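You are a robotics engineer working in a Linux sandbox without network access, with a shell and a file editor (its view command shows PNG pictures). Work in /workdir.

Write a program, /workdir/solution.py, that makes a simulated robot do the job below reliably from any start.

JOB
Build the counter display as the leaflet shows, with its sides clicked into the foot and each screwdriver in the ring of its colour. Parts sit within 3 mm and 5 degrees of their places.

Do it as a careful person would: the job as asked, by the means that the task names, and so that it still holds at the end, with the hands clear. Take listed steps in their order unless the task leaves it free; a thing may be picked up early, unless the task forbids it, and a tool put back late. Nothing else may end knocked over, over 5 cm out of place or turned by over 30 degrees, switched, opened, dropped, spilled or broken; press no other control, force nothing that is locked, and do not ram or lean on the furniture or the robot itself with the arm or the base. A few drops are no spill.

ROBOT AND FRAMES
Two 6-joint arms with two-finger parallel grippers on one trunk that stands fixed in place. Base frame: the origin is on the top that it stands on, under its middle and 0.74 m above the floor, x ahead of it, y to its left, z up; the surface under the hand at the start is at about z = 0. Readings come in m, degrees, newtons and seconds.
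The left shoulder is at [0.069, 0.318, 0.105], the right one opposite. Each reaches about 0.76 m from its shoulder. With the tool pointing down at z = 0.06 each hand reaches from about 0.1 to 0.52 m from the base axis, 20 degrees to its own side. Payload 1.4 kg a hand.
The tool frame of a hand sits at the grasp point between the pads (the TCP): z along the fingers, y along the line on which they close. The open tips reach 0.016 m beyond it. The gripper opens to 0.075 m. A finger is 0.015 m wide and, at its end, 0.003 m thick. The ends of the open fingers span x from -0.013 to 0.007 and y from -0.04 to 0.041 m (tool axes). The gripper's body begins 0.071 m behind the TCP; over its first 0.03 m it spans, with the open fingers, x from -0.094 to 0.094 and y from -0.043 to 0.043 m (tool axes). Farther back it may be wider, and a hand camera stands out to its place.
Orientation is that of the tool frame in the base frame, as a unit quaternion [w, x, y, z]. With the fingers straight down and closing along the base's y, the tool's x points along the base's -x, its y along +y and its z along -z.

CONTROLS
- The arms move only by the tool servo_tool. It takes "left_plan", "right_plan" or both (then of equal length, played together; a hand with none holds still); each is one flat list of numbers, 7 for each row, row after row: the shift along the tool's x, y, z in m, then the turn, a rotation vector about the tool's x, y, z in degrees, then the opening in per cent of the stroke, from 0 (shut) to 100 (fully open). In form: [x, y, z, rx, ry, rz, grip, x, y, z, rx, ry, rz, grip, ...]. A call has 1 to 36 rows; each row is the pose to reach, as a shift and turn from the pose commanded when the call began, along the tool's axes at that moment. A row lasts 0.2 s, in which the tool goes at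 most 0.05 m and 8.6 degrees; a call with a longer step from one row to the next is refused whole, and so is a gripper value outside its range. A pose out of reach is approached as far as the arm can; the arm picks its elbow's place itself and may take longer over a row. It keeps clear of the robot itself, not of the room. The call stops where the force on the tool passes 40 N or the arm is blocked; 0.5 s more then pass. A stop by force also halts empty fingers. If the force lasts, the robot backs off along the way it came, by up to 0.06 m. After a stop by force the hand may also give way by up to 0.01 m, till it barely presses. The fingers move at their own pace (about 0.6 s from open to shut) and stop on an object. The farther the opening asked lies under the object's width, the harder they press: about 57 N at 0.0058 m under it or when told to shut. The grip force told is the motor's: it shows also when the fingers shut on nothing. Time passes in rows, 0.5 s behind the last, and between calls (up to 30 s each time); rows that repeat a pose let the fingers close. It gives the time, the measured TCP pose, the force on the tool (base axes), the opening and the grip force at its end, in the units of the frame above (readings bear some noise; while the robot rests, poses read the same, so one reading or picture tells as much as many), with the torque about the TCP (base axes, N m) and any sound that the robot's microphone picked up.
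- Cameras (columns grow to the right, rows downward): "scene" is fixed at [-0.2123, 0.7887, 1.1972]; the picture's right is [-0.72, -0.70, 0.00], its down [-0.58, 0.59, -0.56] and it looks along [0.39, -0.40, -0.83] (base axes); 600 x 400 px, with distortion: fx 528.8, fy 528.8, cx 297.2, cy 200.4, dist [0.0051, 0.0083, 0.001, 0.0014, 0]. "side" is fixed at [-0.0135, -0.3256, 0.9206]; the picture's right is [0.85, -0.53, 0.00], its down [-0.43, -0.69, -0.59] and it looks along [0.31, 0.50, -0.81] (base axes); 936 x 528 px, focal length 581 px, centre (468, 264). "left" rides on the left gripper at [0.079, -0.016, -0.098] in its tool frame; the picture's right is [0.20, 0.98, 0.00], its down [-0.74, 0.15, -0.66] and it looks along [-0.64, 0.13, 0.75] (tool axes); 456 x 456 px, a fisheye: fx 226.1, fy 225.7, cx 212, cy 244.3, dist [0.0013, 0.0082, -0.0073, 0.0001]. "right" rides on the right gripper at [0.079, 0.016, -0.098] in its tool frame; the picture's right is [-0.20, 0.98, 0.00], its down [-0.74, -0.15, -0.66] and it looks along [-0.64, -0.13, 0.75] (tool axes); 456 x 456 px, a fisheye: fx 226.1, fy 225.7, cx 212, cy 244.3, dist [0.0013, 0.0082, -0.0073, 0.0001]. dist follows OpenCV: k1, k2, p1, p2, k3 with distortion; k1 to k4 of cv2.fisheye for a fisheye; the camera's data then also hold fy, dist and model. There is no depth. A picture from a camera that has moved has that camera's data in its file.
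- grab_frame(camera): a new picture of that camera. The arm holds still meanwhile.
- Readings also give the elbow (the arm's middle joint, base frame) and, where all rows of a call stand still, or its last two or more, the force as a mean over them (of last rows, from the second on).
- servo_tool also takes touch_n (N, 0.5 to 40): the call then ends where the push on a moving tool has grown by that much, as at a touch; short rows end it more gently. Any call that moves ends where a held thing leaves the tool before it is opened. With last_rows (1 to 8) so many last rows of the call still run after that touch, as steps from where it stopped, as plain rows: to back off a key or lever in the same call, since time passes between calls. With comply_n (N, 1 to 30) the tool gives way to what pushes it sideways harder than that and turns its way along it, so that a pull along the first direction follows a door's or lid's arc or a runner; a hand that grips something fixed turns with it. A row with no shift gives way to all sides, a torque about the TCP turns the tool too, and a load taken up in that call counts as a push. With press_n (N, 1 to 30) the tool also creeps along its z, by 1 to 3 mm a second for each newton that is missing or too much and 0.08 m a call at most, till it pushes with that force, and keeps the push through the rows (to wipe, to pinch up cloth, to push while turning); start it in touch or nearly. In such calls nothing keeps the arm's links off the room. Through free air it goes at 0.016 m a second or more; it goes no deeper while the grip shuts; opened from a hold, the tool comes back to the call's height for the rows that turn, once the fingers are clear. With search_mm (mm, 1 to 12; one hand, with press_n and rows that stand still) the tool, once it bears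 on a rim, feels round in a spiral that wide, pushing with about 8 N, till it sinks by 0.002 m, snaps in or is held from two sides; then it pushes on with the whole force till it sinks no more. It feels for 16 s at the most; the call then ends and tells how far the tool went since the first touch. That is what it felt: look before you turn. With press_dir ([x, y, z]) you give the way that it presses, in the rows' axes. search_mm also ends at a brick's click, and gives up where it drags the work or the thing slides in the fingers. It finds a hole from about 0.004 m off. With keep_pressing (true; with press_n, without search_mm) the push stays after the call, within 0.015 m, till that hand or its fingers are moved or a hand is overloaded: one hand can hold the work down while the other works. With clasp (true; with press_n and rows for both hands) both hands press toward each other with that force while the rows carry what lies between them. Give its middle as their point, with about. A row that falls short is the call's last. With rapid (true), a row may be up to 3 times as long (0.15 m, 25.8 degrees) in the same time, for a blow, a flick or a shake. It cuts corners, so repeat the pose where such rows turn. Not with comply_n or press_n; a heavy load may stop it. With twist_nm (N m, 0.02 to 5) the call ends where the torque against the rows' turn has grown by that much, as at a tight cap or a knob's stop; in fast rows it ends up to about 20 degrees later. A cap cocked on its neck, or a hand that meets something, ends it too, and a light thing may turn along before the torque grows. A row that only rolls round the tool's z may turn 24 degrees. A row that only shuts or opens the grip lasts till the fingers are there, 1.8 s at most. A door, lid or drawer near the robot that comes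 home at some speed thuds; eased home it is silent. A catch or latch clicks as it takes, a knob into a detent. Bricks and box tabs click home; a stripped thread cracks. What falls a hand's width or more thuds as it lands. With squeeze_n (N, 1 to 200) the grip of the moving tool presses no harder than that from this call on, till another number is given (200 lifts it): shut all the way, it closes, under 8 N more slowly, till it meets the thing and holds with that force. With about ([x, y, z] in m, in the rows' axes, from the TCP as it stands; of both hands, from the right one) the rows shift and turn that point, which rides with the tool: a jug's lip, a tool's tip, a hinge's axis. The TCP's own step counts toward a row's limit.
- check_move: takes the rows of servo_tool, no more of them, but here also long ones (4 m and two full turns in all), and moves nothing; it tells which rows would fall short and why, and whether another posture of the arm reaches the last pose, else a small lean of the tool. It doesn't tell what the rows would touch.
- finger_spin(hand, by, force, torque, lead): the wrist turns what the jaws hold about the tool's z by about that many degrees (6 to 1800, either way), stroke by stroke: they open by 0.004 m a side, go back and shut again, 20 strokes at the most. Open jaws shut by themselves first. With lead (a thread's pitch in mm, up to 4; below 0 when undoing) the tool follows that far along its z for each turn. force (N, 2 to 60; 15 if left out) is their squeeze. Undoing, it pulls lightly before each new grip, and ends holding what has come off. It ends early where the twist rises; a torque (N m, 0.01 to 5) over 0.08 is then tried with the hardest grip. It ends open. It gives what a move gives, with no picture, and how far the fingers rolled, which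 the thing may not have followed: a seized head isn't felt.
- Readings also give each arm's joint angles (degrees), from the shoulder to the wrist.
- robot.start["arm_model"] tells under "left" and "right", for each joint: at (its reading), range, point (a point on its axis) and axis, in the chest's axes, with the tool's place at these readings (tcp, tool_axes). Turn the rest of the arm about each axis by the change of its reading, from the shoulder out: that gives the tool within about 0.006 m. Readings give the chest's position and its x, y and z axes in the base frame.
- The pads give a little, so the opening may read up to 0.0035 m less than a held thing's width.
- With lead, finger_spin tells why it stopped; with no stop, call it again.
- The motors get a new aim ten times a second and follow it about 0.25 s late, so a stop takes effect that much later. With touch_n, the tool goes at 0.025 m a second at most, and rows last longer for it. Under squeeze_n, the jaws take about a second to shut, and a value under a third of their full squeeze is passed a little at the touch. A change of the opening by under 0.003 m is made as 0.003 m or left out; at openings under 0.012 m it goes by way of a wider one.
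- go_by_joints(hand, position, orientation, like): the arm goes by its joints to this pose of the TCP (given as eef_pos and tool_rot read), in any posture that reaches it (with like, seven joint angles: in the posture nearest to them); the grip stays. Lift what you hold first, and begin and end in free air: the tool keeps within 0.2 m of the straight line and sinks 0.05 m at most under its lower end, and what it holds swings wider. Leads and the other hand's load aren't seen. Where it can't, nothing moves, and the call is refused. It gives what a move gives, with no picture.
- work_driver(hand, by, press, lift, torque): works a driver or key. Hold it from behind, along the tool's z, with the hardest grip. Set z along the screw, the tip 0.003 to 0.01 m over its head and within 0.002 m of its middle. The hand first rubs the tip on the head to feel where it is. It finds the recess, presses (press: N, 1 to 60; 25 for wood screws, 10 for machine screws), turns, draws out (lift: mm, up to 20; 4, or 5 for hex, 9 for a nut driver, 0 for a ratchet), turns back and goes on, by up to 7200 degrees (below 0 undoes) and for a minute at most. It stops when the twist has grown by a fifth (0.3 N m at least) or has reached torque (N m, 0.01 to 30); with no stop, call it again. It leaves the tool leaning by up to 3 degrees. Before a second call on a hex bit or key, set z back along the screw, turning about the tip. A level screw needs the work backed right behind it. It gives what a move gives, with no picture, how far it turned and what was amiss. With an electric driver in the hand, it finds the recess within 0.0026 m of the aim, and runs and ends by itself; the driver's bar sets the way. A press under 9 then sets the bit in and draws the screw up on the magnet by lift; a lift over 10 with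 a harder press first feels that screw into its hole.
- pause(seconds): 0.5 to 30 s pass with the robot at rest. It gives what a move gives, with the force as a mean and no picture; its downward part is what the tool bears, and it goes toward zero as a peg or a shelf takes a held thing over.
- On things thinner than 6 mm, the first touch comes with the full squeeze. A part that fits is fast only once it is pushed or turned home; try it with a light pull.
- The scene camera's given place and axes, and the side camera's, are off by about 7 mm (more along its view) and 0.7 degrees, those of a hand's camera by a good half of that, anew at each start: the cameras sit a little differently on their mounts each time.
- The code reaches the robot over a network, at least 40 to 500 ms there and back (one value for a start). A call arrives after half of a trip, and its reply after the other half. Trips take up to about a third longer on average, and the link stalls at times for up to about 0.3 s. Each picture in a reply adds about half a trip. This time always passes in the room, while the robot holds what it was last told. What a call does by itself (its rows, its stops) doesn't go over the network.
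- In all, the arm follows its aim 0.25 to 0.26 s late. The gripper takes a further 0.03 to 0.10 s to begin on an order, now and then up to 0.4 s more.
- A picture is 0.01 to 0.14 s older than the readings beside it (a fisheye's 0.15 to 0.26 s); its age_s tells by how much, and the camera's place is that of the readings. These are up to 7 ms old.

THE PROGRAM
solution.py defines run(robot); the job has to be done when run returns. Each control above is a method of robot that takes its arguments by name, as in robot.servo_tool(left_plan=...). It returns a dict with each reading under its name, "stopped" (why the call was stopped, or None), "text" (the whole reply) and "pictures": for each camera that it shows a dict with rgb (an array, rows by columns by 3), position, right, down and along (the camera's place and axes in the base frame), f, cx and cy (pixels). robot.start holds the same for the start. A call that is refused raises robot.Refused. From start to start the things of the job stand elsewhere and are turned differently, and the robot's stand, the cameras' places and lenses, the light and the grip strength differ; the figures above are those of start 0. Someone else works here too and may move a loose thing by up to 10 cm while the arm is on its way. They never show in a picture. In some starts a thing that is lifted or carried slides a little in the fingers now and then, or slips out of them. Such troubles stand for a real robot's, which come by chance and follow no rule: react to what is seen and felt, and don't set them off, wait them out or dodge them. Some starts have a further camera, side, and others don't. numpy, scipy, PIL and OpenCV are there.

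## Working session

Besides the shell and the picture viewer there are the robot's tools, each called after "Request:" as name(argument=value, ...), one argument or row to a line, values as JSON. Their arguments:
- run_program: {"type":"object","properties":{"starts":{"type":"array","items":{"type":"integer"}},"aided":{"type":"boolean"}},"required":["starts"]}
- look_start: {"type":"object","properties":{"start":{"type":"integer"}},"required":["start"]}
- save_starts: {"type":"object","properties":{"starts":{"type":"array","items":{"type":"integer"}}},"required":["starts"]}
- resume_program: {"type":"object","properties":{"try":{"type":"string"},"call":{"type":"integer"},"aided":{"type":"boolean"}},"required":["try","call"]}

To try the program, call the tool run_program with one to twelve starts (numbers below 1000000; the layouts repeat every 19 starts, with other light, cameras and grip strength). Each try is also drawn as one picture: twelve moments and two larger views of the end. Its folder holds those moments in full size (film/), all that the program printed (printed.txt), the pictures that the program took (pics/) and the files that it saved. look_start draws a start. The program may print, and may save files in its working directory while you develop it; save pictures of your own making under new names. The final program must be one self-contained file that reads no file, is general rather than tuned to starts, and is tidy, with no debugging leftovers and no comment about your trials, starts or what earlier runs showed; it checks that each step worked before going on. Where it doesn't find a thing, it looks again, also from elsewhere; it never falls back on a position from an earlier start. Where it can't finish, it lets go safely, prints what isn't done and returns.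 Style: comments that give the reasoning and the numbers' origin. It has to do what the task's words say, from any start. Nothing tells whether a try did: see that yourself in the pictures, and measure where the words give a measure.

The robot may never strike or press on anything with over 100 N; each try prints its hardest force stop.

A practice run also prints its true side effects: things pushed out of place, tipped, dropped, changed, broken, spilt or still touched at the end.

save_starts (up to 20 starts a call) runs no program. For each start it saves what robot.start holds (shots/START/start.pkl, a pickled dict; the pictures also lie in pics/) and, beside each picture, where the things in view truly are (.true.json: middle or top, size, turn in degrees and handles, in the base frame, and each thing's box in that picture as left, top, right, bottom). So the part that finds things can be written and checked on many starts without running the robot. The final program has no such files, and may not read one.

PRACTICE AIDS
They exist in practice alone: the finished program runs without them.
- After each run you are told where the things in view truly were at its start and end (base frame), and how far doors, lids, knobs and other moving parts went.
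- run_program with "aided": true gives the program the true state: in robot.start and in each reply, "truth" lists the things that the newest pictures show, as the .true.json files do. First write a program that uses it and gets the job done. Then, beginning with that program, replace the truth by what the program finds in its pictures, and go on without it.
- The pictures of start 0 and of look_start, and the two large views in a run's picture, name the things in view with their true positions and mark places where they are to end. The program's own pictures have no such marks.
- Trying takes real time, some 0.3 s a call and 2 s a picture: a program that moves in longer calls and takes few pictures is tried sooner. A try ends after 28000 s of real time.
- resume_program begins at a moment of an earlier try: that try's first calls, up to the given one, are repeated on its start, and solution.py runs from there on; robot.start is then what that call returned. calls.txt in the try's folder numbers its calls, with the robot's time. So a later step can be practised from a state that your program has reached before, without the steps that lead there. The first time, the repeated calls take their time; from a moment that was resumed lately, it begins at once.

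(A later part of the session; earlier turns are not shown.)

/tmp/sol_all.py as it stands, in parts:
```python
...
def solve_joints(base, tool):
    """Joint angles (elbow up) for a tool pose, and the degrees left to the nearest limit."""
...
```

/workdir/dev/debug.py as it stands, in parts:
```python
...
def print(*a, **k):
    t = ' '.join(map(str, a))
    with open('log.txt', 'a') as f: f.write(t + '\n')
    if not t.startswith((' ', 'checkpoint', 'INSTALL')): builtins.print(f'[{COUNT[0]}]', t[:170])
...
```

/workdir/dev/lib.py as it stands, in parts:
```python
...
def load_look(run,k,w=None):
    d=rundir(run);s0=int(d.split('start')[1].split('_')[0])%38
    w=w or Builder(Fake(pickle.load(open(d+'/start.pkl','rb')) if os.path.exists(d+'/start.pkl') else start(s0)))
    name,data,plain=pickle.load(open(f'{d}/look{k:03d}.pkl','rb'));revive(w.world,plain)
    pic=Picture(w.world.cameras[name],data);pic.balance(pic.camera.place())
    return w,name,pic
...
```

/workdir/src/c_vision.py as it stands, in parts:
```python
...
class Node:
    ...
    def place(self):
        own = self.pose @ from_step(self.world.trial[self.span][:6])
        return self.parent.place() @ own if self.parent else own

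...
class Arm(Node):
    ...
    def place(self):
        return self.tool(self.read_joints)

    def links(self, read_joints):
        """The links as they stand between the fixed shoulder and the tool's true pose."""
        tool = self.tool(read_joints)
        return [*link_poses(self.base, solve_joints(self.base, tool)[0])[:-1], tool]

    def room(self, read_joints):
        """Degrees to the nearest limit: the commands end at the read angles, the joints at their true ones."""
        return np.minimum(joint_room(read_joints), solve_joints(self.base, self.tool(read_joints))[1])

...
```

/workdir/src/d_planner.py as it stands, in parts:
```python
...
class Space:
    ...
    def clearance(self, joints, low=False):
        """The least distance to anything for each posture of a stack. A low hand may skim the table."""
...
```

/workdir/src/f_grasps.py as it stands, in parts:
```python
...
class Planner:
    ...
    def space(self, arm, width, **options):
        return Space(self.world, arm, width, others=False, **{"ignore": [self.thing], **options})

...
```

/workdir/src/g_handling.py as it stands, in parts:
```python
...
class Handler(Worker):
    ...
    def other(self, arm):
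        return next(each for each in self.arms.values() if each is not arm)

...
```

View /workdir/v/a.png

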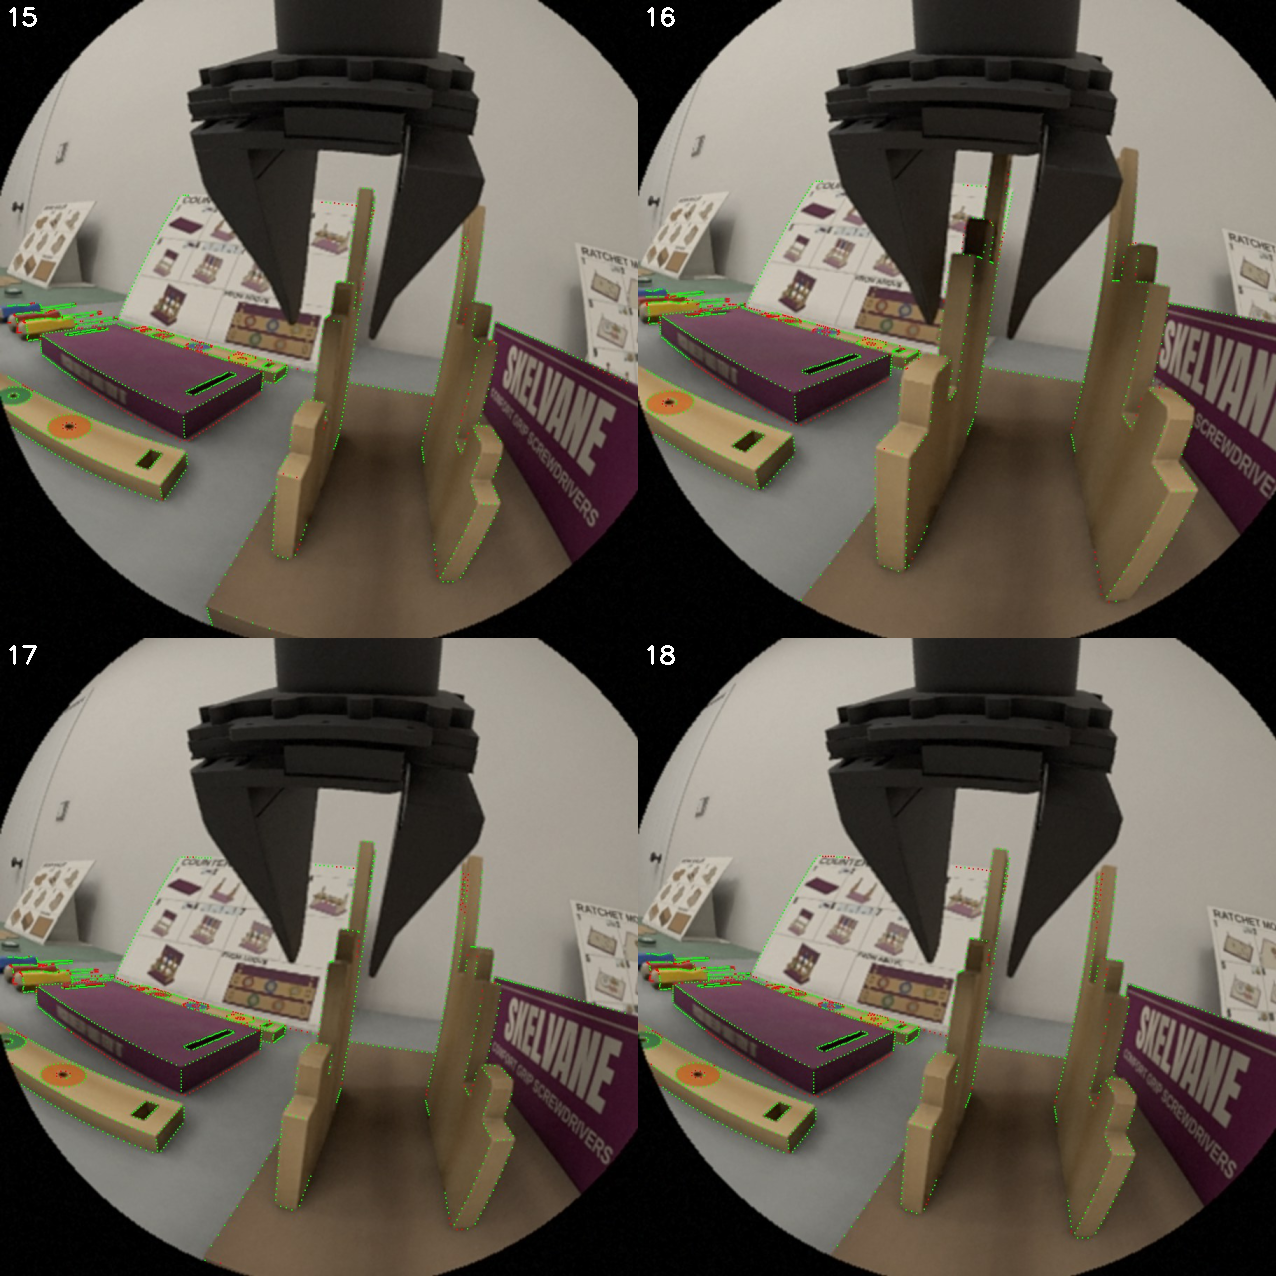

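```bash
cd /workdir; sed -n 1,200p dev/lib.py | head -80; cat src/d_planner.py
```

```text
import time,glob,pickle,json,sys,os
src=''.join(open(f).read()+'\n\n' for f in sorted(glob.glob('/workdir/src/*.py')))
open('/tmp/sol_all.py','w').write(src)
exec(compile(src,'/tmp/sol_all.py','exec'))
np.set_printoptions(precision=2,suppress=True,linewidth=170)
def start(s): return pickle.load(open(f'/workdir/shots/{s}/start.pkl','rb'))
def truth(s):
    out=[]
    for k in (s,(s+19)%38):
        for f in sorted(glob.glob(f'/workdir/shots/{k}/pics/*.true.json')):
            if k!=s and False: continue
            for t in json.load(open(f))['things']:
                if not any(o['name']==t['name'] and np.abs(np.subtract(o['centre'],t['centre'])).max()<.02 for o in out): out.append(t)
        break
    return out
def true_poses(tr):
    P={};sides=[]
    for t in tr:
        n=t['name'];c=np.array(t['centre']);y=t['yaw']
        if n=='display foot': P['foot']=shift(c[0],c[1],0)@turn(2,y+90)
        elif n.endswith('rail'): P[n]=shift(c[0],c[1],c[2]-.007)@turn(2,y+90)
        elif n=='slotted panel rest': P['rest']=shift(c[0],c[1],0)@turn(2,y+90)
        elif n=='display sign': P['sign']=shift(c[0],c[1],c[2]-.055)@turn(2,y+90)
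        elif n=='stepped display side': sides.append(shift(c[0],c[1],c[2]-.076)@turn(2,y+90))
        elif n.endswith('screwdriver') and n.split()[0]+' driver' in DRIVERS and t['size'][2] in (.096,.2):
            st='stubby' in n
            # tip heading = yaw-90
            P[n.split()[0]+' driver']=shift(c[0],c[1],.0125)@turn(2,y-90)@turn(1,-90)@shift(z=-.008 if st else 0)
    sides.sort(key=lambda p:-p[1,3])
    for n,p in zip(('first side','second side'),sides): P[n]=p
    return P
def draw(picture,sights,scale=2,gamma=.8):
    im=(255*(picture.data['rgb']/255.)**gamma).astype('uint8')[...,::-1]
    im=cv2.resize(im,None,fx=scale,fy=scale,interpolation=cv2.INTER_CUBIC)
    eye=picture.camera.place()
    for s in sights:
        px,_=s.project(eye)
        ok=np.ones(len(px),bool)
        if hasattr(s,'found'): ok=(np.abs(((s.found-px)*s.normals).sum(1))<1.2)&(s.clear>.2)
        for p,o in zip(px,ok):
            q=((p+.5)*scale-.5).round().astype(int)
            if 0<=q[0]<im.shape[1] and 0<=q[1]<im.shape[0]: im[q[1],q[0]]=(0,255,0) if o else (0,0,255); 
            if scale>=2 and 0<=q[0]<im.shape[1]-1 and 0<=q[1]<im.shape[0]-1: im[q[1]:q[1]+2,q[0]:q[0]+2]=im[q[1],q[0]]
    return im
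def tile(ims,cols,out):
    h=max(i.shape[0] for i in ims);w=max(i.shape[1] for i in ims)
    o=[np.pad(i,((0,h-i.shape[0]),(0,w-i.shape[1]),(0,0))) for i in ims]
    while len(o)%cols:o.append(o[0]*0)
    cv2.imwrite(out,np.vstack([np.hstack(o[i:i+cols]) for i in range(0,len(o),cols)]))
def truth(s):
    out=[]
    for k in (s%19,s%19+19):
        for f in sorted(glob.glob(f'/workdir/shots/{k}/pics/*.true.json')):
            for t in json.load(open(f))['things']:
                if not any(o['name']==t['name'] and np.abs(np.subtract(o['centre'],t['centre'])).max()<.03 for o in out): out.append(t)
    return out
def revive(world, plain):
    world.restore(([{k: (world.nodes[v[1]] if isinstance(v, tuple) and v[0] == 'node' else v) for k, v in d.items()} for d in plain[0]], plain[1].astype(float)))
def mmdeg(T): return to_step(T) * [1e3, 1e3, 1e3, 57.3, 57.3, 57.3]
class Fake:
    def __init__(s,st): s.start=st
def rundir(run): return sorted(glob.glob('/workdir/runs/'+run+'*'),key=len)[0]
def load_look(run,k,w=None):
    d=rundir(run);s0=int(d.split('start')[1].split('_')[0])%38
    w=w or Builder(Fake(pickle.load(open(d+'/start.pkl','rb')) if os.path.exists(d+'/start.pkl') else start(s0)))
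    name,data,plain=pickle.load(open(f'{d}/look{k:03d}.pkl','rb'));revive(w.world,plain)
    pic=Picture(w.world.cameras[name],data);pic.balance(pic.camera.place())
    return w,name,pic
def _follow(self, read):
    self.read = read; self.read_joints = solve_joints(self.base, read)[0]; self.aim = read
Arm.follow = _follow
def load_ck(run,name):
    d=rundir(run);w=Builder(Fake(pickle.load(open(d+'/start.pkl','rb'))))
    plain,w.grips,w.world.breadth=pickle.load(open(f'{d}/{name}.ck','rb'));revive(w.world,plain)
    return w
# ---------------------------------------------------------------------------------------------
# Keeping clear of the room
# ---------------------------------------------------------------------------------------------

FAR = 0.03            # clearances beyond this don't matter
TRAVEL_GAP = 0.02     # the arm trails its aim and cuts corners by a centimetre or so
JOINT_REACH = np.array([0.35, 0.4, 0.35, 0.25, 0.17, 0.1]) * np.pi / 180   # m that the hand sweeps per degree
# Turret, upper arm and forearm as boxes (middle, half size). The robot keeps the hand's flanks farther
# from them than their size needs; check_move refuses about where these two spheres would touch.
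OWN_LINKS = np.array([[(5, 0, -35), (45, 42, 70)], [(0, 0, 130), (35, 40, 150)], [(90, 0, 50), (110, 30, 40)]]) * MM
FLANKS = np.array([(-20, -87, -60, 18), (-20, 87, -60, 18)]) * MM


def fixtures(world):
    """Boxes round the trunk, and over the neighbouring work, which is not looked at: its parts are
    under 65 mm high and its leaflets stand in line with ours."""
    room = Shape()
    room.box((-400, -55, 0), (50, 55, 900))
    room.box((700, -1500, 0), (900, 1500, 900))
    for y in (-300, 300):
        room.box((24, y - 100, 0), (96, y + 100, 8))
        room.box((25, y - 35, 0), (95, y + 35, 140))
    for near, far, height in ((world.breadth[0] / MM - 45, -1500, 65), (world.breadth[1] / MM + 130, 1500, 40)):
        room.box((130, near, 0), (700, far, height))
        room.box((540, near, 0), (700, far, 280))
    return gather([(np.eye(4), room.boxes, 0)])


class Space:
    """The free room for one arm with the given opening. `load` is a thing and its pose in the hand.
    The other arm counts as it stands or at `other_joints`, and `berth` wider."""

    def __init__(self, world, arm, width, load=None, ignore=(), others=True, other_joints=None, berth=0.0):
        self.world, self.arm = world, arm
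        self.spheres = arm_spheres(width)
        camera = arm.camera.pose @ shift(z=-0.012)
        self.spheres[-1] = np.vstack([self.spheres[-1], [*camera[:3, 3], 0.022]])
        if load:
            skin = carry(load[1], load[0].shape.skin())   # it may have turned in the pads by 3 degrees
            self.spheres[-1] = np.vstack([self.spheres[-1], np.c_[skin, 0.05 * np.linalg.norm(skin, axis=1)]])
        boxes = [fixtures(world), *(gather([(t.place(), t.shape.boxes, 0)]) for t in world.known()
                                    if not t.rides(arm) and t not in ignore)]
        for other in world.arms.values():
            if other is not arm:   # the robot keeps a hand about 65 mm from the other arm's base axis
                boxes.append((other.base[None], np.array([[0.068, 0.068, 0.105]])))
            if other is not arm and others:
                joints = other.read_joints if other_joints is None else other_joints
                lens = other.tool(joints) @ other.camera.pose @ shift(z=-0.012)
                poses, half = join(other.boxes(joints), (lens[None], np.full((1, 3), 0.025)))
                boxes.append((poses, half + berth))
        self.poses, self.half = join(*boxes)
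        self.local = inverse(self.poses)
        self.bounds = (np.abs(self.poses[:, :3, :3]) @ self.half[..., None])[..., 0] + FAR

    def clearance(self, joints, low=False):
        """The least distance to anything for each posture of a stack. A low hand may skim the table."""
        links = self.arm.links(joints)
        points = np.concatenate([carry(pose, spheres[:, :3]) for pose, spheres in zip(links[1:], self.spheres)], 1)
        radii = np.concatenate(self.spheres)[:, 3]
        out = np.minimum((points[..., 2] - radii).min(1) * (20 if low else 1), FAR)
        hand = np.vstack([self.spheres[-1], FLANKS])
        for link, (middle, half) in zip(links, OWN_LINKS):
            own = box_distance(carry(inverse(link) @ links[-1], hand[:, :3]) - middle, half) - hand[:, 3]
            out = np.minimum(out, own.min(1))
        return np.minimum(out, self.distance(points, radii))

    def distance(self, points, radii):
        """The least distance to the room's boxes for each set of spheres in a stack."""
        out = np.full(len(points), FAR)
        least, most = (points - radii[:, None]).min(1), (points + radii[:, None]).max(1)
        middles = self.poses[:, None, :3, 3]
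        near = ((least < middles + self.bounds[:, None]) & (most > middles - self.bounds[:, None])).all(-1)
        for k in np.flatnonzero(near.any(1)):
            distance = box_distance(carry(self.local[k], points[near[k]]), self.half[k]) - radii
            out[near[k]] = np.minimum(out[near[k]], distance.min(1))
        return out

    def rate(self, *stages, need=0.003):
        """How safely the hand can take true poses: up to 1, and under 0 where it can't. Each stage
        is a stack, and the worst stage counts."""
        out = np.ones(len(stages[0]))
        for tools in stages:
            for part in np.array_split(np.flatnonzero(out > 0), len(out) // 400 + 1):
                if len(part):
                    joints, room = self.arm.solve(tools[part])
                    out[part] = np.minimum(out[part], (room - 2) / 10)
                    joints, part = joints[out[part] > 0], part[out[part] > 0]
                if len(part):
                    out[part] = np.minimum(out[part], (self.clearance(joints, low=True) - need) / 0.008)
        return out

    def route(self, start, goal):
        """Postures from start to goal with free straight joint moves between them. Two trees of
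        such moves grow from the ends till they meet; then the way is pulled taut."""
        ends, rng = np.array([start, goal]), self.world.rng
        gaps, room, gain = self.clearance(ends), min(self.arm.room(ends).min() - 1, 3), 0.12

        def length(steps):
            return np.linalg.norm(steps * JOINT_REACH, axis=-1)

        def advance(a, b):
            """The postures from a toward b, as far as they are free, and whether that is all the way.
            Near its ends, a way only has to gain room step by step."""
            line = np.linspace(a, b, int(length(b - a) / 0.012) + 2)[1:]
            wanted = np.minimum((gaps - 0.002 + gain * length(line[:, None] - ends)).min(1), TRAVEL_GAP)
            free = np.logical_and.accumulate((self.clearance(line) > wanted) & (self.arm.room(line) > room))
            return line[free], free[-1]

        def grow(tree, target):
            """Each tree holds its postures, and for each the way to it from the root."""
            nodes, ways = tree
            near = length(np.array(nodes) - target).argmin()
            line, reached = advance(nodes[near], target)
            for node in line[::-1][::5][::-1]:
                nodes.append(node)
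                ways.append([*ways[near], node])
            return reached

        trees = [([end], [[end]]) for end in ends]
        for k in range(4000):
            gain = 0.12 if k < 1000 else 0.04
            own, other = trees[k % 2], trees[1 - k % 2]
            if k:
                about = own[0][rng.integers(len(own[0]))] if rng.uniform() < 0.5 else start + rng.uniform() * (goal - start)
                grow(own, about + rng.normal(size=6) * rng.choice([0.3, 1, 1.6]) * [20, 20, 20, 25, 25, 35])
            if grow(other, own[0][-1]):
                way = trees[0][1][-1] + trees[1][1][-1][-2::-1]
                break
        else:
            raise Trouble(f"no free way for the {self.arm.name} arm")
        for _ in range(100 * (len(way) > 2)):
            i, j = np.sort(rng.choice(len(way) - 1, 2, replace=False)) if len(way) > 2 else (0, 0)
            a, b = (way[n] + rng.choice([out, rng.uniform()]) * (way[n + 1] - way[n]) for n, out in ((i, 0), (j, 1)))
            shorter = [*way[:i + 1], a, b, *way[j + 1:]]
            shorter = [shorter[0], *(q for p, q in zip(shorter, shorter[1:]) if length(q - p) > 1e-9)]
            # Each corner costs a stop, which is worth about 50 mm of way.
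            if (length(np.diff(shorter, axis=0)) + 0.05).sum() < (length(np.diff(way, axis=0)) + 0.05).sum() and advance(a, b)[1]:
                way = shorter
        return way
```

```bash
cd /workdir; cat src/a_geometry.py
```

```text
import contextlib
import itertools

import cv2
import numpy as np
from scipy.spatial.transform import Rotation

MM = 0.001
HANDS = ("left", "right")


class Trouble(Exception):
    """A step did not work out; the text says what was seen or felt."""


# ---------------------------------------------------------------------------------------------
# Poses (4 x 4, m and degrees; most helpers also take stacks of them)
# ---------------------------------------------------------------------------------------------

def turn(axis, degrees):
    """Pose that turns about axis 0, 1 or 2."""
    angle = np.radians(degrees)
    i, j = (axis + 1) % 3, (axis + 2) % 3
    out = np.zeros(np.shape(angle) + (4, 4))
    out[..., 3, 3] = out[..., axis, axis] = 1
    out[..., i, i] = out[..., j, j] = np.cos(angle)
    out[..., j, i] = np.sin(angle)
    out[..., i, j] = -np.sin(angle)
    return out


def shift(x=0.0, y=0.0, z=0.0):
    offset = np.stack(np.broadcast_arrays(x, y, z), -1)
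    out = np.zeros(offset.shape[:-1] + (4, 4)) + np.eye(4)
    out[..., :3, 3] = offset
    return out


def inverse(pose):
    return np.linalg.inv(pose)


def carry(pose, points):
    """The points (n x 3) moved by the pose or by each pose of a stack."""
    return np.asarray(points, float) @ np.swapaxes(pose[..., :3, :3], -1, -2) + (
        pose[..., None, :3, 3] if np.ndim(points) > 1 else pose[..., :3, 3])


def from_step(step):
    """Pose from six numbers: shift (m) and rotation vector (rad)."""
    step = np.asarray(step, float)
    out = shift(step[..., 0], step[..., 1], step[..., 2])
    out[..., :3, :3] = Rotation.from_rotvec(step[..., 3:]).as_matrix()
    return out


def to_step(pose):
    return np.concatenate([pose[..., :3, 3], Rotation.from_matrix(pose[..., :3, :3]).as_rotvec()], -1)


def gap(a, b):
    """How far two poses lie apart: m and degrees."""
    step = to_step(inverse(a) @ b)
    return np.linalg.norm(step[..., :3], axis=-1), np.degrees(np.linalg.norm(step[..., 3:], axis=-1))


def between(a, b, shares):
    """Poses on the straight way from a to b."""
    return a @ from_step(np.multiply.outer(shares, to_step(inverse(a) @ b)))


def adjoint(pose):
    """Takes a small step (see from_step) in the pose's own axes to one in the outer axes."""
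    out = np.zeros((6, 6))
    out[:3, :3] = out[3:, 3:] = pose[:3, :3]
    out[:3, 3:] = np.cross(pose[:3, 3], pose[:3, :3].T).T
    return out


def spread(mm, degrees):
    """Standard deviations of a step; each argument is one number or three."""
    return np.r_[np.broadcast_to(mm, 3) * MM, np.radians(np.broadcast_to(degrees, 3))]


def heading(direction):
    return np.degrees(np.arctan2(direction[..., 1], direction[..., 0]))


def wrap(degrees):
    return (degrees + 180) % 360 - 180


def unit(vectors):
    return vectors / np.maximum(np.linalg.norm(vectors, axis=-1, keepdims=True), 1e-12)


def ramp(x, zero, one):
    return np.clip((x - zero) / (one - zero), 0, 1)


def box_distance(local, half):
    beyond = np.abs(local) - half
    return np.linalg.norm(np.maximum(beyond, 0), axis=-1) + np.minimum(beyond.max(-1), 0)


def grid(*axes):
    """All combinations of the given values, one flat array for each argument."""
    return [a.ravel() for a in np.meshgrid(*axes, indexing="ij")]


# ---------------------------------------------------------------------------------------------
# Kinematics. Lengths and ranges are those of robot.start["arm_model"] with its joints put upright.
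# Joints: base yaw, shoulder, elbow, wrist pitch, wrist yaw, roll, in the same sense for both arms.
# ---------------------------------------------------------------------------------------------

SHOULDER_OUT, UPPER_ARM, FOREARM, FOREARM_RISE, WRIST = 0.02, 0.264, 0.245, 0.06, 0.074
WRIST_TO_TCP = shift(0.044, 0, 0.1663)
DOWN = turn(1, 180)
JOINT_LOW = np.array([-148.0, -88, 2, -88, -88, -118])
JOINT_HIGH = np.array([148.0, 118, 175, 88, 88, 118])


def link_poses(base, q):
    """Poses of turret, upper arm, forearm, wrist and tool."""
    turret = base @ turn(2, q[..., 0])
    upper = turret @ shift(SHOULDER_OUT) @ turn(1, q[..., 1])
    fore = upper @ shift(z=UPPER_ARM) @ turn(1, q[..., 2] - 90)
    wrist = fore @ shift(FOREARM, 0, FOREARM_RISE) @ turn(1, q[..., 3] - 90)
    tool = wrist @ shift(z=-WRIST) @ turn(0, -q[..., 4]) @ DOWN @ turn(2, q[..., 5]) @ WRIST_TO_TCP
    return turret, upper, fore, wrist, tool


def joint_axes(base, q):
    """The steps of the tool in base axes (see from_step) for one radian of each joint: 6 x 6."""
    turret, upper, fore, wrist, tool = link_poses(base, q)
    centre = wrist @ shift(z=-WRIST)
    frames = [(turret, 2, 1), (upper, 1, 1), (fore, 1, 1), (wrist, 1, 1), (centre, 0, -1),
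              (tool @ inverse(WRIST_TO_TCP), 2, 1)]
    return np.stack([sign * adjoint(frame)[:, 3 + axis] for frame, axis, sign in frames], 1)


def weight_torques(q):
    """Rough torques (N m) of the arm's own weight on its joints; only their trend matters."""
    shoulder, fore, pitch = np.radians(np.moveaxis(np.cumsum(q[..., 1:4], -1), -1, 0))
    yaw, roll = np.radians(q[..., 4]), np.radians(q[..., 5])
    on_pitch = np.sin(pitch) * (0.8 + 0.45 * np.cos(yaw))
    on_elbow = on_pitch + 4.0 * np.sin(fore) - 1.1 * np.cos(fore)
    return np.stack([0 * yaw, on_elbow + 7.2 * np.sin(shoulder), on_elbow, on_pitch, 0.45 * np.cos(pitch) * np.sin(yaw),
                     -0.07 * np.sin(pitch) * np.sin(roll)], -1)


def solve_joints(base, tool):
    """Joint angles (elbow up) for a tool pose, and the degrees left to the nearest limit."""
    tool = inverse(base) @ tool
    centre = (tool @ inverse(WRIST_TO_TCP))[..., :3, 3]
    yaw = heading(centre)
    along = (turn(2, -yaw) @ tool)[..., :3, 2]
    wrist_yaw = -np.degrees(np.arcsin(np.clip(along[..., 1], -1, 1)))
    pitch = (np.arctan2(along[..., 0], along[..., 2]) + 0.5) % (2 * np.pi) - 0.5
    radius = np.hypot(centre[..., 0], centre[..., 1])
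    out = radius - SHOULDER_OUT - WRIST * np.sin(pitch)
    up = centre[..., 2] - WRIST * np.cos(pitch)
    fore = np.hypot(FOREARM, FOREARM_RISE)
    cosine = (out ** 2 + up ** 2 - UPPER_ARM ** 2 - fore ** 2) / (2 * UPPER_ARM * fore)
    bend = np.arccos(np.clip(cosine, -1, 1))
    shoulder = np.degrees(np.arctan2(out, up) - np.arctan2(fore * np.sin(bend), UPPER_ARM + fore * np.cos(bend)))
    elbow = np.degrees(bend + np.arctan2(FOREARM_RISE, FOREARM))
    pitch = np.degrees(pitch)
    rest = inverse(turn(2, yaw) @ turn(1, pitch - 180) @ turn(0, -wrist_yaw) @ DOWN) @ tool
    q = np.stack([yaw, shoulder, elbow, pitch - shoulder - elbow, wrist_yaw, heading(rest[..., :3, 0])], -1)
    return q, np.where(cosine < 1, joint_room(q), -1.0)


def joint_room(q):
    """Degrees to the nearest limit. Postures near the singular ones (elbow stretched, wrist turned
    square, wrist over the base axis) count as limits: small tool moves need wide joint moves there."""
    room = np.minimum(q - JOINT_LOW, JOINT_HIGH - q).min(-1)
    shoulder, fore, pitch = np.radians(np.moveaxis(np.cumsum(q[..., 1:4], -1), -1, 0))
    radius = (SHOULDER_OUT + UPPER_ARM * np.sin(shoulder) + FOREARM * np.sin(fore)
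              - FOREARM_RISE * np.cos(fore) + WRIST * np.sin(pitch))
    return np.minimum.reduce([room, (q[..., 2] - 25) / 2, 78 - np.abs(q[..., 4]), (radius - 0.09) * 300])
```

```bash
cd /workdir; cat > dev/t80.py <<'E'
exec(open('/workdir/dev/lib.py').read())
for run,k,h in (('041_start71',16,'left'),('041_start71',17,'left'),('041_start63',80,'right'),('041_start63',82,'right'),('041_start70',124,'left')):
    w,name,pic=load_look(run,k)
    a=w.arms[h]
    print(run,k,h,'read',a.read_joints,'true',solve_joints(a.base,a.place())[0],'room',a.room(a.read_joints).round(1),'tcp',a.place()[:3,3]*1e3, 'clear', w.space(a).clearance(a.read_joints[None],low=True)*1e3)
    L=a.links(a.read_joints); print('   links',[ (l[:3,3]*1e3).round() for l in L])
    o=w.other(a); print('   other', o.read_joints, o.place()[:3,3]*1e3)
E
python3 dev/t80.py
```

```text
041_start71 16 left read [-71.8   35.28  66.84  68.59 -43.78 -70.78] true [-74.42  35.74  66.52  66.54 -44.07 -73.87] room 19.4 tcp [ 265.09 -117.95  104.98] clear [9.57]
   links [array([ 60., 300., 105.]), array([ 65., 281., 105.]), array([107., 132., 319.]), array([ 175., -111.,  326.]), array([ 265., -118.,  105.])]
   other [-44.24 -34.85 105.16  54.76   0.16   0.2 ] [ 243.09 -473.75  280.24]
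041_start71 17 left read [-77.38  33.83  64.28  76.29 -50.01 -76.29] true [-80.04  35.35  62.21  75.81 -49.91 -80.19] room 11.7 tcp [ 234.03 -116.99  134.01] clear [12.01]
   links [array([ 60., 300., 105.]), array([ 63., 280., 105.]), array([ 90., 130., 320.]), array([ 133., -117.,  348.]), array([ 234., -117.,  134.])]
   other [-44.21 -34.84 105.16  54.75   0.18   0.21] [ 243.14 -473.59  280.21]
041_start63 80 right read [ 47.92  39.18  62.45 -16.7  -42.71   3.59] true [ 48.01  41.8   59.4  -11.1  -42.64   0.12] room 17.2 tcp [407.19 254.15 268.84] clear [7.61]
   links [array([  60., -300.,  105.]), array([  73., -285.,  105.]), array([ 191., -154.,  302.]), array([360.,  33., 313.]), array([407., 254., 269.])]
   other [ -2.04 -13.15  81.27  68.2  -10.04  23.55] [355.84 335.9  306.48]
041_start63 82 right read [ 48.18  40.63  58.89 -13.47 -42.25   3.39] true [ 48.23  43.27  55.79  -7.97 -42.08   0.01] room 15.4 tcp [409.13 258.19 270.24] clear [5.99]
   links [array([  60., -300.,  105.]), array([  73., -285.,  105.]), array([ 194., -150.,  297.]), array([361.,  37., 318.]), array([409., 258., 270.])]
   other [ -4.48 -24.23 100.22  55.51 -14.96  38.32] [344.17 347.52 280.86]
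041_start70 124 left read [  42.23  -16.96  108.     79.17   60.61 -100.61] true [  41.74  -15.85  107.16   79.91   61.55 -100.74] room 8.1 tcp [335.14 321.91 300.82] clear [-0.36]
   links [array([ 60., 300., 105.]), array([ 75., 313., 105.]), array([ 21., 265., 359.]), array([205., 429., 413.]), array([335., 322., 301.])]
   other [ 52.43  23.43  70.04   9.37 -21.31  68.76] [343.12 223.68 312.85]
```

```bash
cd /workdir; for f in runs/0[234]*/log.txt; do awk -v f=$f '/^INSTALL/{inst=$2" "$3} /clamp w/{last="clamp"} /in hand/{last="inhand"} /_above/{last="above"} /  bear/{last="bear"} /LAY/{last="lay"} /call.*left the tool/{print f, inst, last, $2,$3,$4,$5,$6} /is not in the hand/{print f, inst, last, "not in hand"}' $f; done; grep -l "" runs/0[234]*/log.txt | wc -l
```

```text
runs/029_start23/log.txt green driver inhand 470 stopped in row 9
runs/030_start11/log.txt three-hole rail inhand 124 stopped in row 5
runs/030_start13/log.txt yellow driver clamp 258 stopped in row 6
runs/030_start31/log.txt red driver clamp 339 stopped in row 6
runs/032_start19/log.txt three-hole rail clamp 126 stopped in row 7
runs/032_start25/log.txt three-hole rail clamp 165 stopped in row 7
runs/032_start25/log.txt three-hole rail above not in hand
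runs/032_start25/log.txt three-hole rail clamp 191 stopped in row 7
runs/032_start25/log.txt three-hole rail above not in hand
runs/032_start25/log.txt two-hole rail clamp 280 stopped in row 7
runs/038_start61/log.txt red driver inhand 374 stopped in row 10
runs/038_start61/log.txt orange driver clamp 476 stopped in row 6
runs/041_start65/log.txt blue driver clamp 328 stopped in row 7
runs/041_start66/log.txt red driver clamp 417 stopped in row 8
runs/041_start70/log.txt two-hole rail clamp 154 stopped in row 7
77
```

```bash
cd /workdir; cat src/b_shapes.py
```

```text
# ---------------------------------------------------------------------------------------------
# Shapes, in mm. Outer sizes are the parts' own; details were measured in rectified close-ups.
# ---------------------------------------------------------------------------------------------

PURPLE, WOOD, RED, BLUE, YELLOW, GREEN, ORANGE, STEEL, BLACK, PAPER = range(10)
# Kinds of edge: between two faces, round a dark opening, between two colours on one face, and one
# that is always seen against the background.
RIM, OPENING, PRINT, OUTLINE = range(4)


class Shape:
    """What the cameras and the planner know of a thing."""

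    def __init__(self):
        self.edges = np.zeros((0, 14))   # point, tangent, the normals of both faces, colour, kind
        self.probes = np.zeros((0, 5))   # point, colour, +1 where that colour must be and -1 where not
        self.boxes = np.zeros((0, 2, 3))  # middle, half size
        self.shrink = 0.6 * MM           # the boxes hide the thing's own edges only this far inside
        self.proof = 0.7                 # the share of its edges that a picture must bear out
        self.stances = [(np.eye(4), spread(0.1, 0.05))]   # how it may rest, and how exactly

    def edge(self, a, b, normal, other, colour, kind=RIM, spacing=4.0):
        """Samples along a straight edge. For an opening or a print, `other` points away from the colour."""
        a, b = np.asarray(a, float), np.asarray(b, float)
        length = np.linalg.norm(b - a)
        count = max(1, int(length / spacing))
        points = a + np.outer(np.linspace(0, 1, count + 2)[1:-1], b - a)
        rest = np.r_[(b - a) / length, unit(np.asarray(normal, float)), unit(np.asarray(other, float)), colour, kind]
        self.edges = np.vstack([self.edges, np.c_[points * MM, np.tile(rest, (count, 1))]])

    def outline(self, corners, normal, colour, kind, spacing=4.0, hole=False):
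        """A closed line on a face, anticlockwise about its normal; the colour lies outside a hole."""
        corners = np.asarray(corners, float)
        for a, b in zip(corners, np.roll(corners, -1, 0)):
            self.edge(a, b, normal, np.cross(b - a, normal) * (-1 if hole else 1), colour, kind, spacing)

    def prism(self, corners, depth, colour, spacing=4.0):
        """A flat part: corners of one face, anticlockwise about `depth`, which leads to the other."""
        corners, depth = np.asarray(corners, float), np.asarray(depth, float)
        outward = unit(np.cross(np.roll(corners, -1, 0) - corners, depth))
        for k, (a, b) in enumerate(zip(corners, np.roll(corners, -1, 0))):
            if np.linalg.norm(b - a) > 4:
                self.edge(a, b, -depth, outward[k], colour, spacing=spacing)
                self.edge(a + depth, b + depth, depth, outward[k], colour, spacing=spacing)
            if np.cross(outward[k - 1], outward[k]) @ depth > 0:
                self.edge(a, a + depth, outward[k - 1], outward[k], colour, spacing=min(spacing, 3.0))

    def loft(self, profile, sides, colour, spacing=3.0):
        """A faceted round part about z from (z, radius) pairs, with corners on the y axis."""
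        angles = np.radians(90 + 360 * np.arange(sides) / sides)
        spokes = np.c_[np.cos(angles), np.sin(angles), np.zeros(sides)]
        rings = [spokes * radius + [0, 0, z] for z, radius in profile]
        for low, high in zip(rings, rings[1:]):
            faces = np.cross(np.roll(low, -1, 0) - low, high - low)
            for k in range(sides):
                self.edge(low[k], high[k], faces[k - 1], faces[k], colour, spacing=spacing)
        return rings

    def box(self, low, high):
        low, high = np.array(low) * MM, np.array(high) * MM
        self.boxes = np.concatenate([self.boxes, [[(low + high) / 2, np.abs(high - low) / 2]]])

    def probe(self, x, y, z, colour, sign=1):
        points = np.stack(grid(x, y, z), -1) * MM
        self.probes = np.vstack([self.probes, np.c_[points, np.tile([colour, sign], (len(points), 1))]])

    def skin(self, spacing=0.012):
        """Points all over the boxes, for the planner."""
        out = []
        for middle, half in self.boxes:
            axes = [np.linspace(-h, h, int(2 * h / spacing) + 2) for h in half]
            points = np.stack(grid(*axes), -1)
            out.append(middle + points[(np.abs(points) > half - 1e-6).sum(1) >= 2])
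        return np.vstack(out)


def rectangle(half_x, half_y, z, y=0.0):
    return [(-half_x, y - half_y, z), (half_x, y - half_y, z), (half_x, y + half_y, z), (-half_x, y + half_y, z)]


def circle(radius, y, z, sides):
    """A polygon whose sides touch the circle at their middles, where the samples lie."""
    angles = np.linspace(0, 2 * np.pi, sides, endpoint=False)
    radius = radius / np.cos(np.pi / sides)
    return np.c_[radius * np.cos(angles), y + radius * np.sin(angles), np.full(sides, z)]


def board(half_x, half_y, height, colour, spacing):
    shape = Shape()
    shape.prism(rectangle(half_x, half_y, 0), (0, 0, height), colour, spacing)
    shape.box((-half_x, -half_y, 0), (half_x, half_y, height))
    return shape


# The display's axes: x to its back, y to the left as seen from the front, z up.
SIDE_Y, FOOT_TOP, RAIL_TOP, REST_TOP = 110, 26, 14, 25
TAB_DEPTH, TENON_HEIGHT, POST_TOP, FORK_X, FORK_BOTTOM = 19, 16, 170, 51, 136
STEPS = {"three-hole rail": (12, 96), "two-hole rail": (-38, 48)}   # tenon's x, step's height on the side
# Ring colours and their y, as in the leaflet's view from above.
RINGS = {"three-hole rail": {RED: 72, BLUE: 0, YELLOW: -72}, "two-hole rail": {GREEN: 38, ORANGE: -38}}
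DRIVERS = {"yellow driver": YELLOW, "blue driver": BLUE, "red driver": RED,   # in the leaflet's order
           "orange driver": ORANGE, "green driver": GREEN}
# The rest's slots, as the poses of what stands in them.
IN_REST = {"first side": shift(-0.04, 0.07, REST_TOP * MM), "second side": shift(-0.04, 0, REST_TOP * MM),
           "sign": shift(0, -0.07, 0.005) @ turn(2, 90)}


def foot_shape():
    shape = board(66, 130, FOOT_TOP, PURPLE, 5)
    for y in (-SIDE_Y, SIDE_Y):
        shape.outline(rectangle(35.3, 4.9, FOOT_TOP, y), (0, 0, 1), PURPLE, OPENING, 2.5, hole=True)
    shape.probe(np.linspace(-58, 58, 5), [-123, -90, -45, 0, 45, 90, 123], FOOT_TOP, PURPLE)
    shape.probe([-80, 80], np.linspace(-120, 120, 7), FOOT_TOP / 2, PURPLE, -1)
    shape.probe(np.linspace(-55, 55, 4), [-144, 144], FOOT_TOP / 2, PURPLE, -1)
    return shape


def rail_shape(rings):
    shape = board(20, 128, RAIL_TOP, WOOD, 4)
    for y in (-SIDE_Y, SIDE_Y):
        shape.outline(rectangle(10.3, 4.9, RAIL_TOP, y), (0, 0, 1), WOOD, OPENING, 2.5, hole=True)
    for colour, y in rings.items():
        shape.outline(circle(18, y, RAIL_TOP, 28), (0, 0, 1), colour, PRINT)
        shape.outline(circle(5.5, y, RAIL_TOP, 8), (0, 0, 1), colour, PRINT, hole=True)
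        shape.probe([-9, 9], [y - 9, y + 9], RAIL_TOP, colour)
        shape.probe([-12, 12], y, RAIL_TOP, colour)
        shape.probe(0, [y - 12, y + 12], RAIL_TOP, colour)
        shape.probe([-12, 12], [y - 25, y + 25], RAIL_TOP, WOOD)
    shape.probe([-14, 14], [-122, -100, 100, 122], RAIL_TOP, WOOD)
    shape.probe([-32, 32], np.linspace(-120, 120, 7), RAIL_TOP / 2, WOOD, -1)
    shape.probe(0, [-140, 140], RAIL_TOP / 2, WOOD, -1)
    return shape


def side_shape():
    """The origin lies midway between the shoulders that sit on the foot."""
    def tenon(x, z):
        top = z + TENON_HEIGHT
        return [(x - 10, z), (x - 10, top - 2), (x - 8, top), (x + 8, top), (x + 10, top - 2), (x + 10, z)]

    profile = [(-62, 0), (-62, 48), *tenon(*STEPS["two-hole rail"]), (-14, 48), (-14, 96),
               *tenon(*STEPS["three-hole rail"]), (40, 96), (40, POST_TOP), (46, POST_TOP), (48, POST_TOP - 3),
               (48, FORK_BOTTOM), (54, FORK_BOTTOM), (54, POST_TOP - 3), (56, POST_TOP), (62, POST_TOP), (62, 0),
               (35, 0), (35, 3 - TAB_DEPTH), (32, -TAB_DEPTH), (-32, -TAB_DEPTH), (-35, 3 - TAB_DEPTH), (-35, 0)]
    shape = Shape()
    shape.stances = [(shift(z=REST_TOP * MM), spread(0.7, (2.5, 0.5, 0)))]   # it can lean in its slot
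    shape.prism([(x, -4.5, z) for x, z in profile], (0, 9, 0), WOOD, 3.5)
    for x0, x1, z0, z1 in [(-35, 35, -TAB_DEPTH, 0), (-62, 62, 0, 48), (-14, 62, 48, 96), (-48, -28, 48, 64),
                           (2, 22, 96, 112), (40, 62, 96, POST_TOP)]:
        shape.box((x0, -4.5, z0), (x1, 4.5, z1))
    shape.probe([-56, -30, 0, 30, 56], 0, [8, 40], WOOD)
    shape.probe([-7, 25, 56], 0, [65, 90], WOOD)
    shape.probe([46, 56], 0, [110, 130], WOOD)
    shape.probe([44, 58], 0, [150, 165], WOOD)
    shape.probe(-38, 0, 57, WOOD)
    shape.probe(12, 0, 105, WOOD)
    for x, z in [(-72, 35), (-60, 62), (-38, 78), (-26, 90), (-10, 110), (12, 126), (28, 140), (28, 165),
                 (51, 182), (73, 165), (73, 130), (73, 95), (73, 60)]:
        shape.probe(x, 0, z, WOOD, -1)
    return shape


def sign_shape():
    """The origin lies at the middle of the lower edge. Both faces bear the same print."""
    shape = board(2.5, 130, 110, PURPLE, 5)
    shape.stances = [(shift(z=5 * MM), spread(0.7, (0.3, 2.5, 0)))]
    shape.probe(0, np.linspace(-118, 118, 7), [22, 98], PURPLE)
    shape.probe(0, [-118, 118], [47, 72], PURPLE)
    shape.probe(0, np.linspace(-118, 118, 7), 120, PURPLE, -1)
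    shape.probe(0, [-140, 140], [30, 60, 95], PURPLE, -1)
    return shape


def rest_shape():
    shape = board(138, 88, REST_TOP, WOOD, 6)
    shape.probe(np.linspace(-128, 128, 6), [-40, 35, 80], REST_TOP, WOOD)
    shape.probe([-152, 152], np.linspace(-75, 75, 4), 12, WOOD, -1)
    shape.probe(np.linspace(-120, 120, 5), [-102, 102], 12, WOOD, -1)
    return shape


def driver_shape(colour, stubby):
    """z runs from the handle's front face toward its butt; lying on a flat, x is up."""
    butt, shaft, blade, radius = (56, 40, 13, 3.0) if stubby else (100, 100, 12, 2.75)
    handle = [(0, 9.2), (0.06 * butt, 14.4), (0.12 * butt, 14.4), (0.3 * butt, 11), (0.52 * butt, 14.4), (butt - 7, 14.4)]
    shape = Shape()
    shape.shaft, shape.butt, shape.shrink = shaft * MM, butt * MM, 5 * MM
    shape.stances = [(shift(z=12.5 * MM) @ turn(1, -90), spread(0.3, (2, 0.5, 0)))]
    rings = shape.loft(handle, 6, colour)
    for k in range(6):
        for ring, inner, kind in ((rings[0], rings[1], RIM), (rings[-1], rings[-2], PRINT)):
            along = ring[k] - ring[k - 1]
            face = np.cross(along, (inner[k] - ring[k]) * (1 if kind == RIM else -1))
            shape.edge(ring[k - 1], ring[k], face, (0, 0, -1 if kind == RIM else 1), colour, kind, 3)
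    shape.loft([(blade - shaft, radius), (0, radius)], 12, STEEL, 4)
    shape.loft([(1 - shaft, radius - 0.8), (blade - shaft, radius - 0.4)], 12, BLACK, 2)
    shape.box((-12.5, -14.4, 0), (12.5, 14.4, butt))
    shape.box((-radius, -radius, -shaft), (radius, radius, 0))
    for z in np.linspace(6, butt - 13, 6):
        shape.probe(0, [-7, 7], z, colour)
        shape.probe(0, [-22, 22], z, colour, -1)
    shape.probe(0, [-7, 7], [-14, butt + 8], colour, -1)
    return shape


LEAFLET_LEAN = 26.8   # an A3 sheet (297 mm) that stands 265 mm high


def leaflet_shape():
    """The origin lies at the middle of the lower edge, z up the sheet, x into it."""
    shape = Shape()
    shape.outline([(0, 210, 1), (0, -210, 1), (0, -210, 297), (0, 210, 297)], (-1, 0, 0), PAPER, PRINT, 8)
    shape.stances = [(turn(1, LEAFLET_LEAN), spread(1, (0.2, 1, 0)))]
    shape.proof = 0.45   # it hardly stands out from the wall
    shape.box((0, -210, 0), (3, 210, 297))
    shape.probe(0, [-195, -10, 20, 195], [8, 40, 80], PAPER)
    shape.probe(0, np.linspace(-190, 190, 7), -14, PAPER, -1)
    shape.probe(0, [-224, 224], [10, 40], PAPER, -1)
    shape.probe(0, np.linspace(-155, -45, 5), 76, PURPLE)
    shape.probe(0, [-150, -50], 30, WOOD)
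    shape.probe(0, np.linspace(-155, -45, 5), [7, 105], PURPLE, -1)
    return shape


def finger_shape(width):
    """The outlines of both fingers in the tool's axes, measured in the hand cameras' pictures."""
    corners = np.array([(-53.6, 2.5, -40.4), (-17.8, 0.06, -0.85), (-4.2, 0, 14.4), (7, 0, 14.3),
                        (6.8, 2.76, 13.9), (7.2, 7.3, -13.1), (7.3, 22.4, -49.5)])
    outward = [(0, -1, 0), (0, -1, 0), (0, -1, 1), (0, 0, 1), (0, 1, 0), (0, 1, 0)]
    shape = Shape()
    for mirror in ([1, 1, 1], [1, -1, 1]):
        line = (corners + [0, width / MM / 2, 0]) * mirror
        for a, b, away in zip(line, line[1:], outward):
            shape.edge(a, b, (0, 0, 0), np.multiply(away, mirror), BLACK, OUTLINE, 3)
    return shape


def arm_boxes(width):
    """What hides things from a camera: boxes round each link of link_poses."""
    turret, upper, fore, wrist, tool = [Shape() for _ in range(5)]
    turret.box((-45, -45, -105), (55, 45, 35))
    upper.box((-38, -45, -30), (38, 45, 300))
    fore.box((-35, -40, -35), (275, 40, 95))
    wrist.box((-35, -35, -105), (105, 35, 35))
    tool.box((-95, -57, -92), (8, 57, -60))
    tool.box((-95, -32, -210), (-10, 32, -92))
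    for side in (-1, 1):
        for back, thick, low, high in [(-18, 6, 0, 16), (-32, 9, -15, 0), (-46, 16, -30, -15),
                                       (-60, 22, -45, -30), (-88, 28, -62, -45)]:
            tool.box((back, side * width / MM / 2, low), (8.5, side * (width / MM / 2 + thick), high))
    return [link.boxes for link in (turret, upper, fore, wrist, tool)]


def arm_spheres(width):
    """Spheres (middle and radius, m) that fill the upper arm, forearm, wrist and hand."""
    upper = [(0, 0, z, 42) for z in (150, 210, 264)]
    fore = [(40, 0, 40, 38), *((x, 0, 60, 34) for x in (90, 130, 170, 210, 245))]
    wrist = [(0, 0, -40, 30), (0, 0, -74, 32), (45, 0, -74, 32), (75, 0, -74, 32)]
    hand = [(x, y, -82, 15) for x in (-80, -56, -32, -8) for y in (-30, -10, 10, 30)]
    hand += [(-44, 0, z, 30) for z in (-110, -135, -160)] + [(-80, 0, -103, 20)]
    hand += [(x, 0, -126, 13) for x in (0, 20, 40, 60)]
    for side in (-1, 1):
        for z, back, thick in [(13.5, -6, 4), (7, -12, 4.5), (0, -18, 5.2), (-8, -25, 6.6), (-17, -33, 9),
                               (-27, -42, 13), (-39, -53, 18), (-52, -70, 23), (-63, -94, 22)]:
            hand += [(x, side * (width / MM + thick) / 2, z, thick / 2)
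                     for x in np.linspace(back + thick / 2, 7.5 - thick / 2, 4)]
    return [np.array(spheres) * MM for spheres in (upper, fore, wrist, hand)]
```

```bash
cd /workdir; grep -n "" runs/029_start23/log.txt | tail -42 | cut -c1-170; ls runs/029_start23 | grep -v look; tail -3 runs/029_start23/calls.txt; ls runs/029_start23/film
```

```text
383:     refit orange driver 0.61
384:  look 145 right c442 t994 [-0.  -0.  -0.1  0.   0.  -0. ] leaflet:0.37/19 foot:0.59/72 sign:0.92/66 first:0.59/59 second:0.85/124 three:0.75/129 two:0.94/204 yellow:
385:     in hand w 0.0277 [ 0.3 -0.2 -0.2 -0.9 -0.9 -0.4]
386:     seen [ 3.1 -2.4 44.2] rot [0.2 3.2 0.8]
387:     bear (0,) [-0.5  0.7 34.5] rot [ 0.3 -0.3  0.2] F [-0.2  1.2 -0.1]
388:  look 146 left c447 t1004 [ 0.5  0.  -0.3 -0.  -0.1 -0. ] leaflet:0.20/15 foot:0.77/68 rest:0.97/29 sign:0.99/60 first:0.87/87 second:0.87/94 three:0.78/113 two:0.91
389:  look 147 right c448 t1004 [-0.1 -0.  -0.   0.  -0.  -0. ] leaflet:0.33/20 foot:0.58/73 sign:0.90/67 first:0.57/55 second:0.86/124 three:0.76/123 two:0.96/204 yellow
390:     refit orange driver 0.66
391:  look 148 right c448 t1004 [-0. -0. -0.  0.  0. -0.] leaflet:0.33/20 foot:0.59/73 sign:0.92/67 first:0.57/55 second:0.86/124 three:0.76/123 two:0.96/204 yellow:0.92/
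392:     in hand w 0.0277 [ 0.1 -0.2  0.  -0.4 -1.4  0.5]
393:     seen [ 0.4  0.9 34.5] rot [-0.1  0.2 -0.8]
394:     bear (np.float64(0.0),) [ 0.1  0.8 23.4] rot [ 0.3  0.2 -0.2] F [0.2 0.5 0.8]
395:     bear (1.2,) [-0.6  0.6  0.2] rot [ 0.4 -0.1  0.1] F [0.  1.3 2.7]
396:checkpoint orange_in call 450 time 1012.6
397:  look 149 right c453 t1016 [ 0.  0.  0.  0.  0. -0.] leaflet:0.25/20 first:0.32/58 foot:0.56/74 sign:0.92/72 second:0.83/124 three:0.78/128 two:0.87/185 yellow:0.90/
398:     refit orange driver 0.6
399:  look 150 right c453 t1016 [-0.  0.  0.  0.  0. -0.] leaflet:0.25/20 first:0.32/58 foot:0.57/74 sign:0.92/72 second:0.84/124 three:0.78/128 two:0.87/185 yellow:0.90/
400:     confirm [-1.7 -1.4 -0.9] rot [3.5 0.2 3.6]
401: DONE orange driver [-1.7 -1.4 -0.9] rot [3.5 0.2 3.6]
402:checkpoint orange call 453 time 1015.9
403:INSTALL green driver t 1015.9 call 453
404: PICK green driver left at [ 6.  0. 32.] z [-0.98  0.   -0.17] x [ 0.17 -0.   -0.98]
405:  look 151 left c459 t1040 [-0.7  0.4  0.  -0.  -0.  -0. ] green:0.79/73
406:  look 152 left c461 t1042 [-0.1  0.2 -0.   0.   0.  -0. ] green:0.84/73
407:  look 153 left c463 t1045 [ 0.6 -0.2  1.1  0.  -0.  -0. ] green:0.69/76
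408:   clamp w 0.0277 [ 0.4  0.  -0.4  0.  -0.1 -0. ]
409:  look 154 left c469 t1053 [-0. -0.  0. -0. -0. -0.] green:0.81/64
410:     in hand w 0.0277 [ 1.4  0.1 -1.2 -0.1  1.5 -0.2]
411:   call 470 stopped in row 9 (left hand): the held thing left the tool; the commanded pose is now the measured one None F [-1.0, 0.3, -0.1] w 0.0
412:new: the left arm was stopped: stopped in row 9 (left hand): the held thing left the tool; the commanded pose is now the measured one
413:INSTALL green driver t 1063.7 call 473
414: SEARCH green driver
415:  look 155 left c475 t1067 [ 0.2 -0.8 -0.8 -0.1  0.  -0.3] foot:0.77/60 sign:0.95/46 first:0.86/82 three:0.87/105 two:0.94/122 blue:0.87/57 red:0.85/56 orange:0.67/15
416:     found green 1.53 [248. 509.  12.]
417:new: no hand can take the green driver where it is
418:new: out of the left arm's reach
419:new: out of the left arm's reach
420:new: out of the left arm's reach
421:new: out of the left arm's reach
422:new: out of the left arm's reach
423:new: out of the left arm's reach
424:Not done: green driver
blue.ck
blue_above.ck
blue_in.ck
calls.txt
film
film.png
first.ck
first_above.ck
first_in.ck
foot.ck
front.ck
log.txt
orange.ck
orange_above.ck
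orange_in.ck
pics
printed.txt
red.ck
red_above.ck
red_in.ck
second.ck
second_above.ck
second_in.ck
sign.ck
sign_above.ck
sign_in.ck
solution.py
start.pkl
three.ck
three_above.ck
three_in.ck
two.ck
two_above.ck
two_in.ck
yellow.ck
yellow_above.ck
yellow_in.ck
474 1067.0 s servo_tool
475 1067.1 s grab_frame
476 1071.4 s servo_tool
00_0s.png
01_34s.png
02_76s.png
03_107s.png
04_161s.png
05_239s.png
06_354s.png
07_493s.png
08_682s.png
09_805s.png
10_950s.png
11_1071s.png
```

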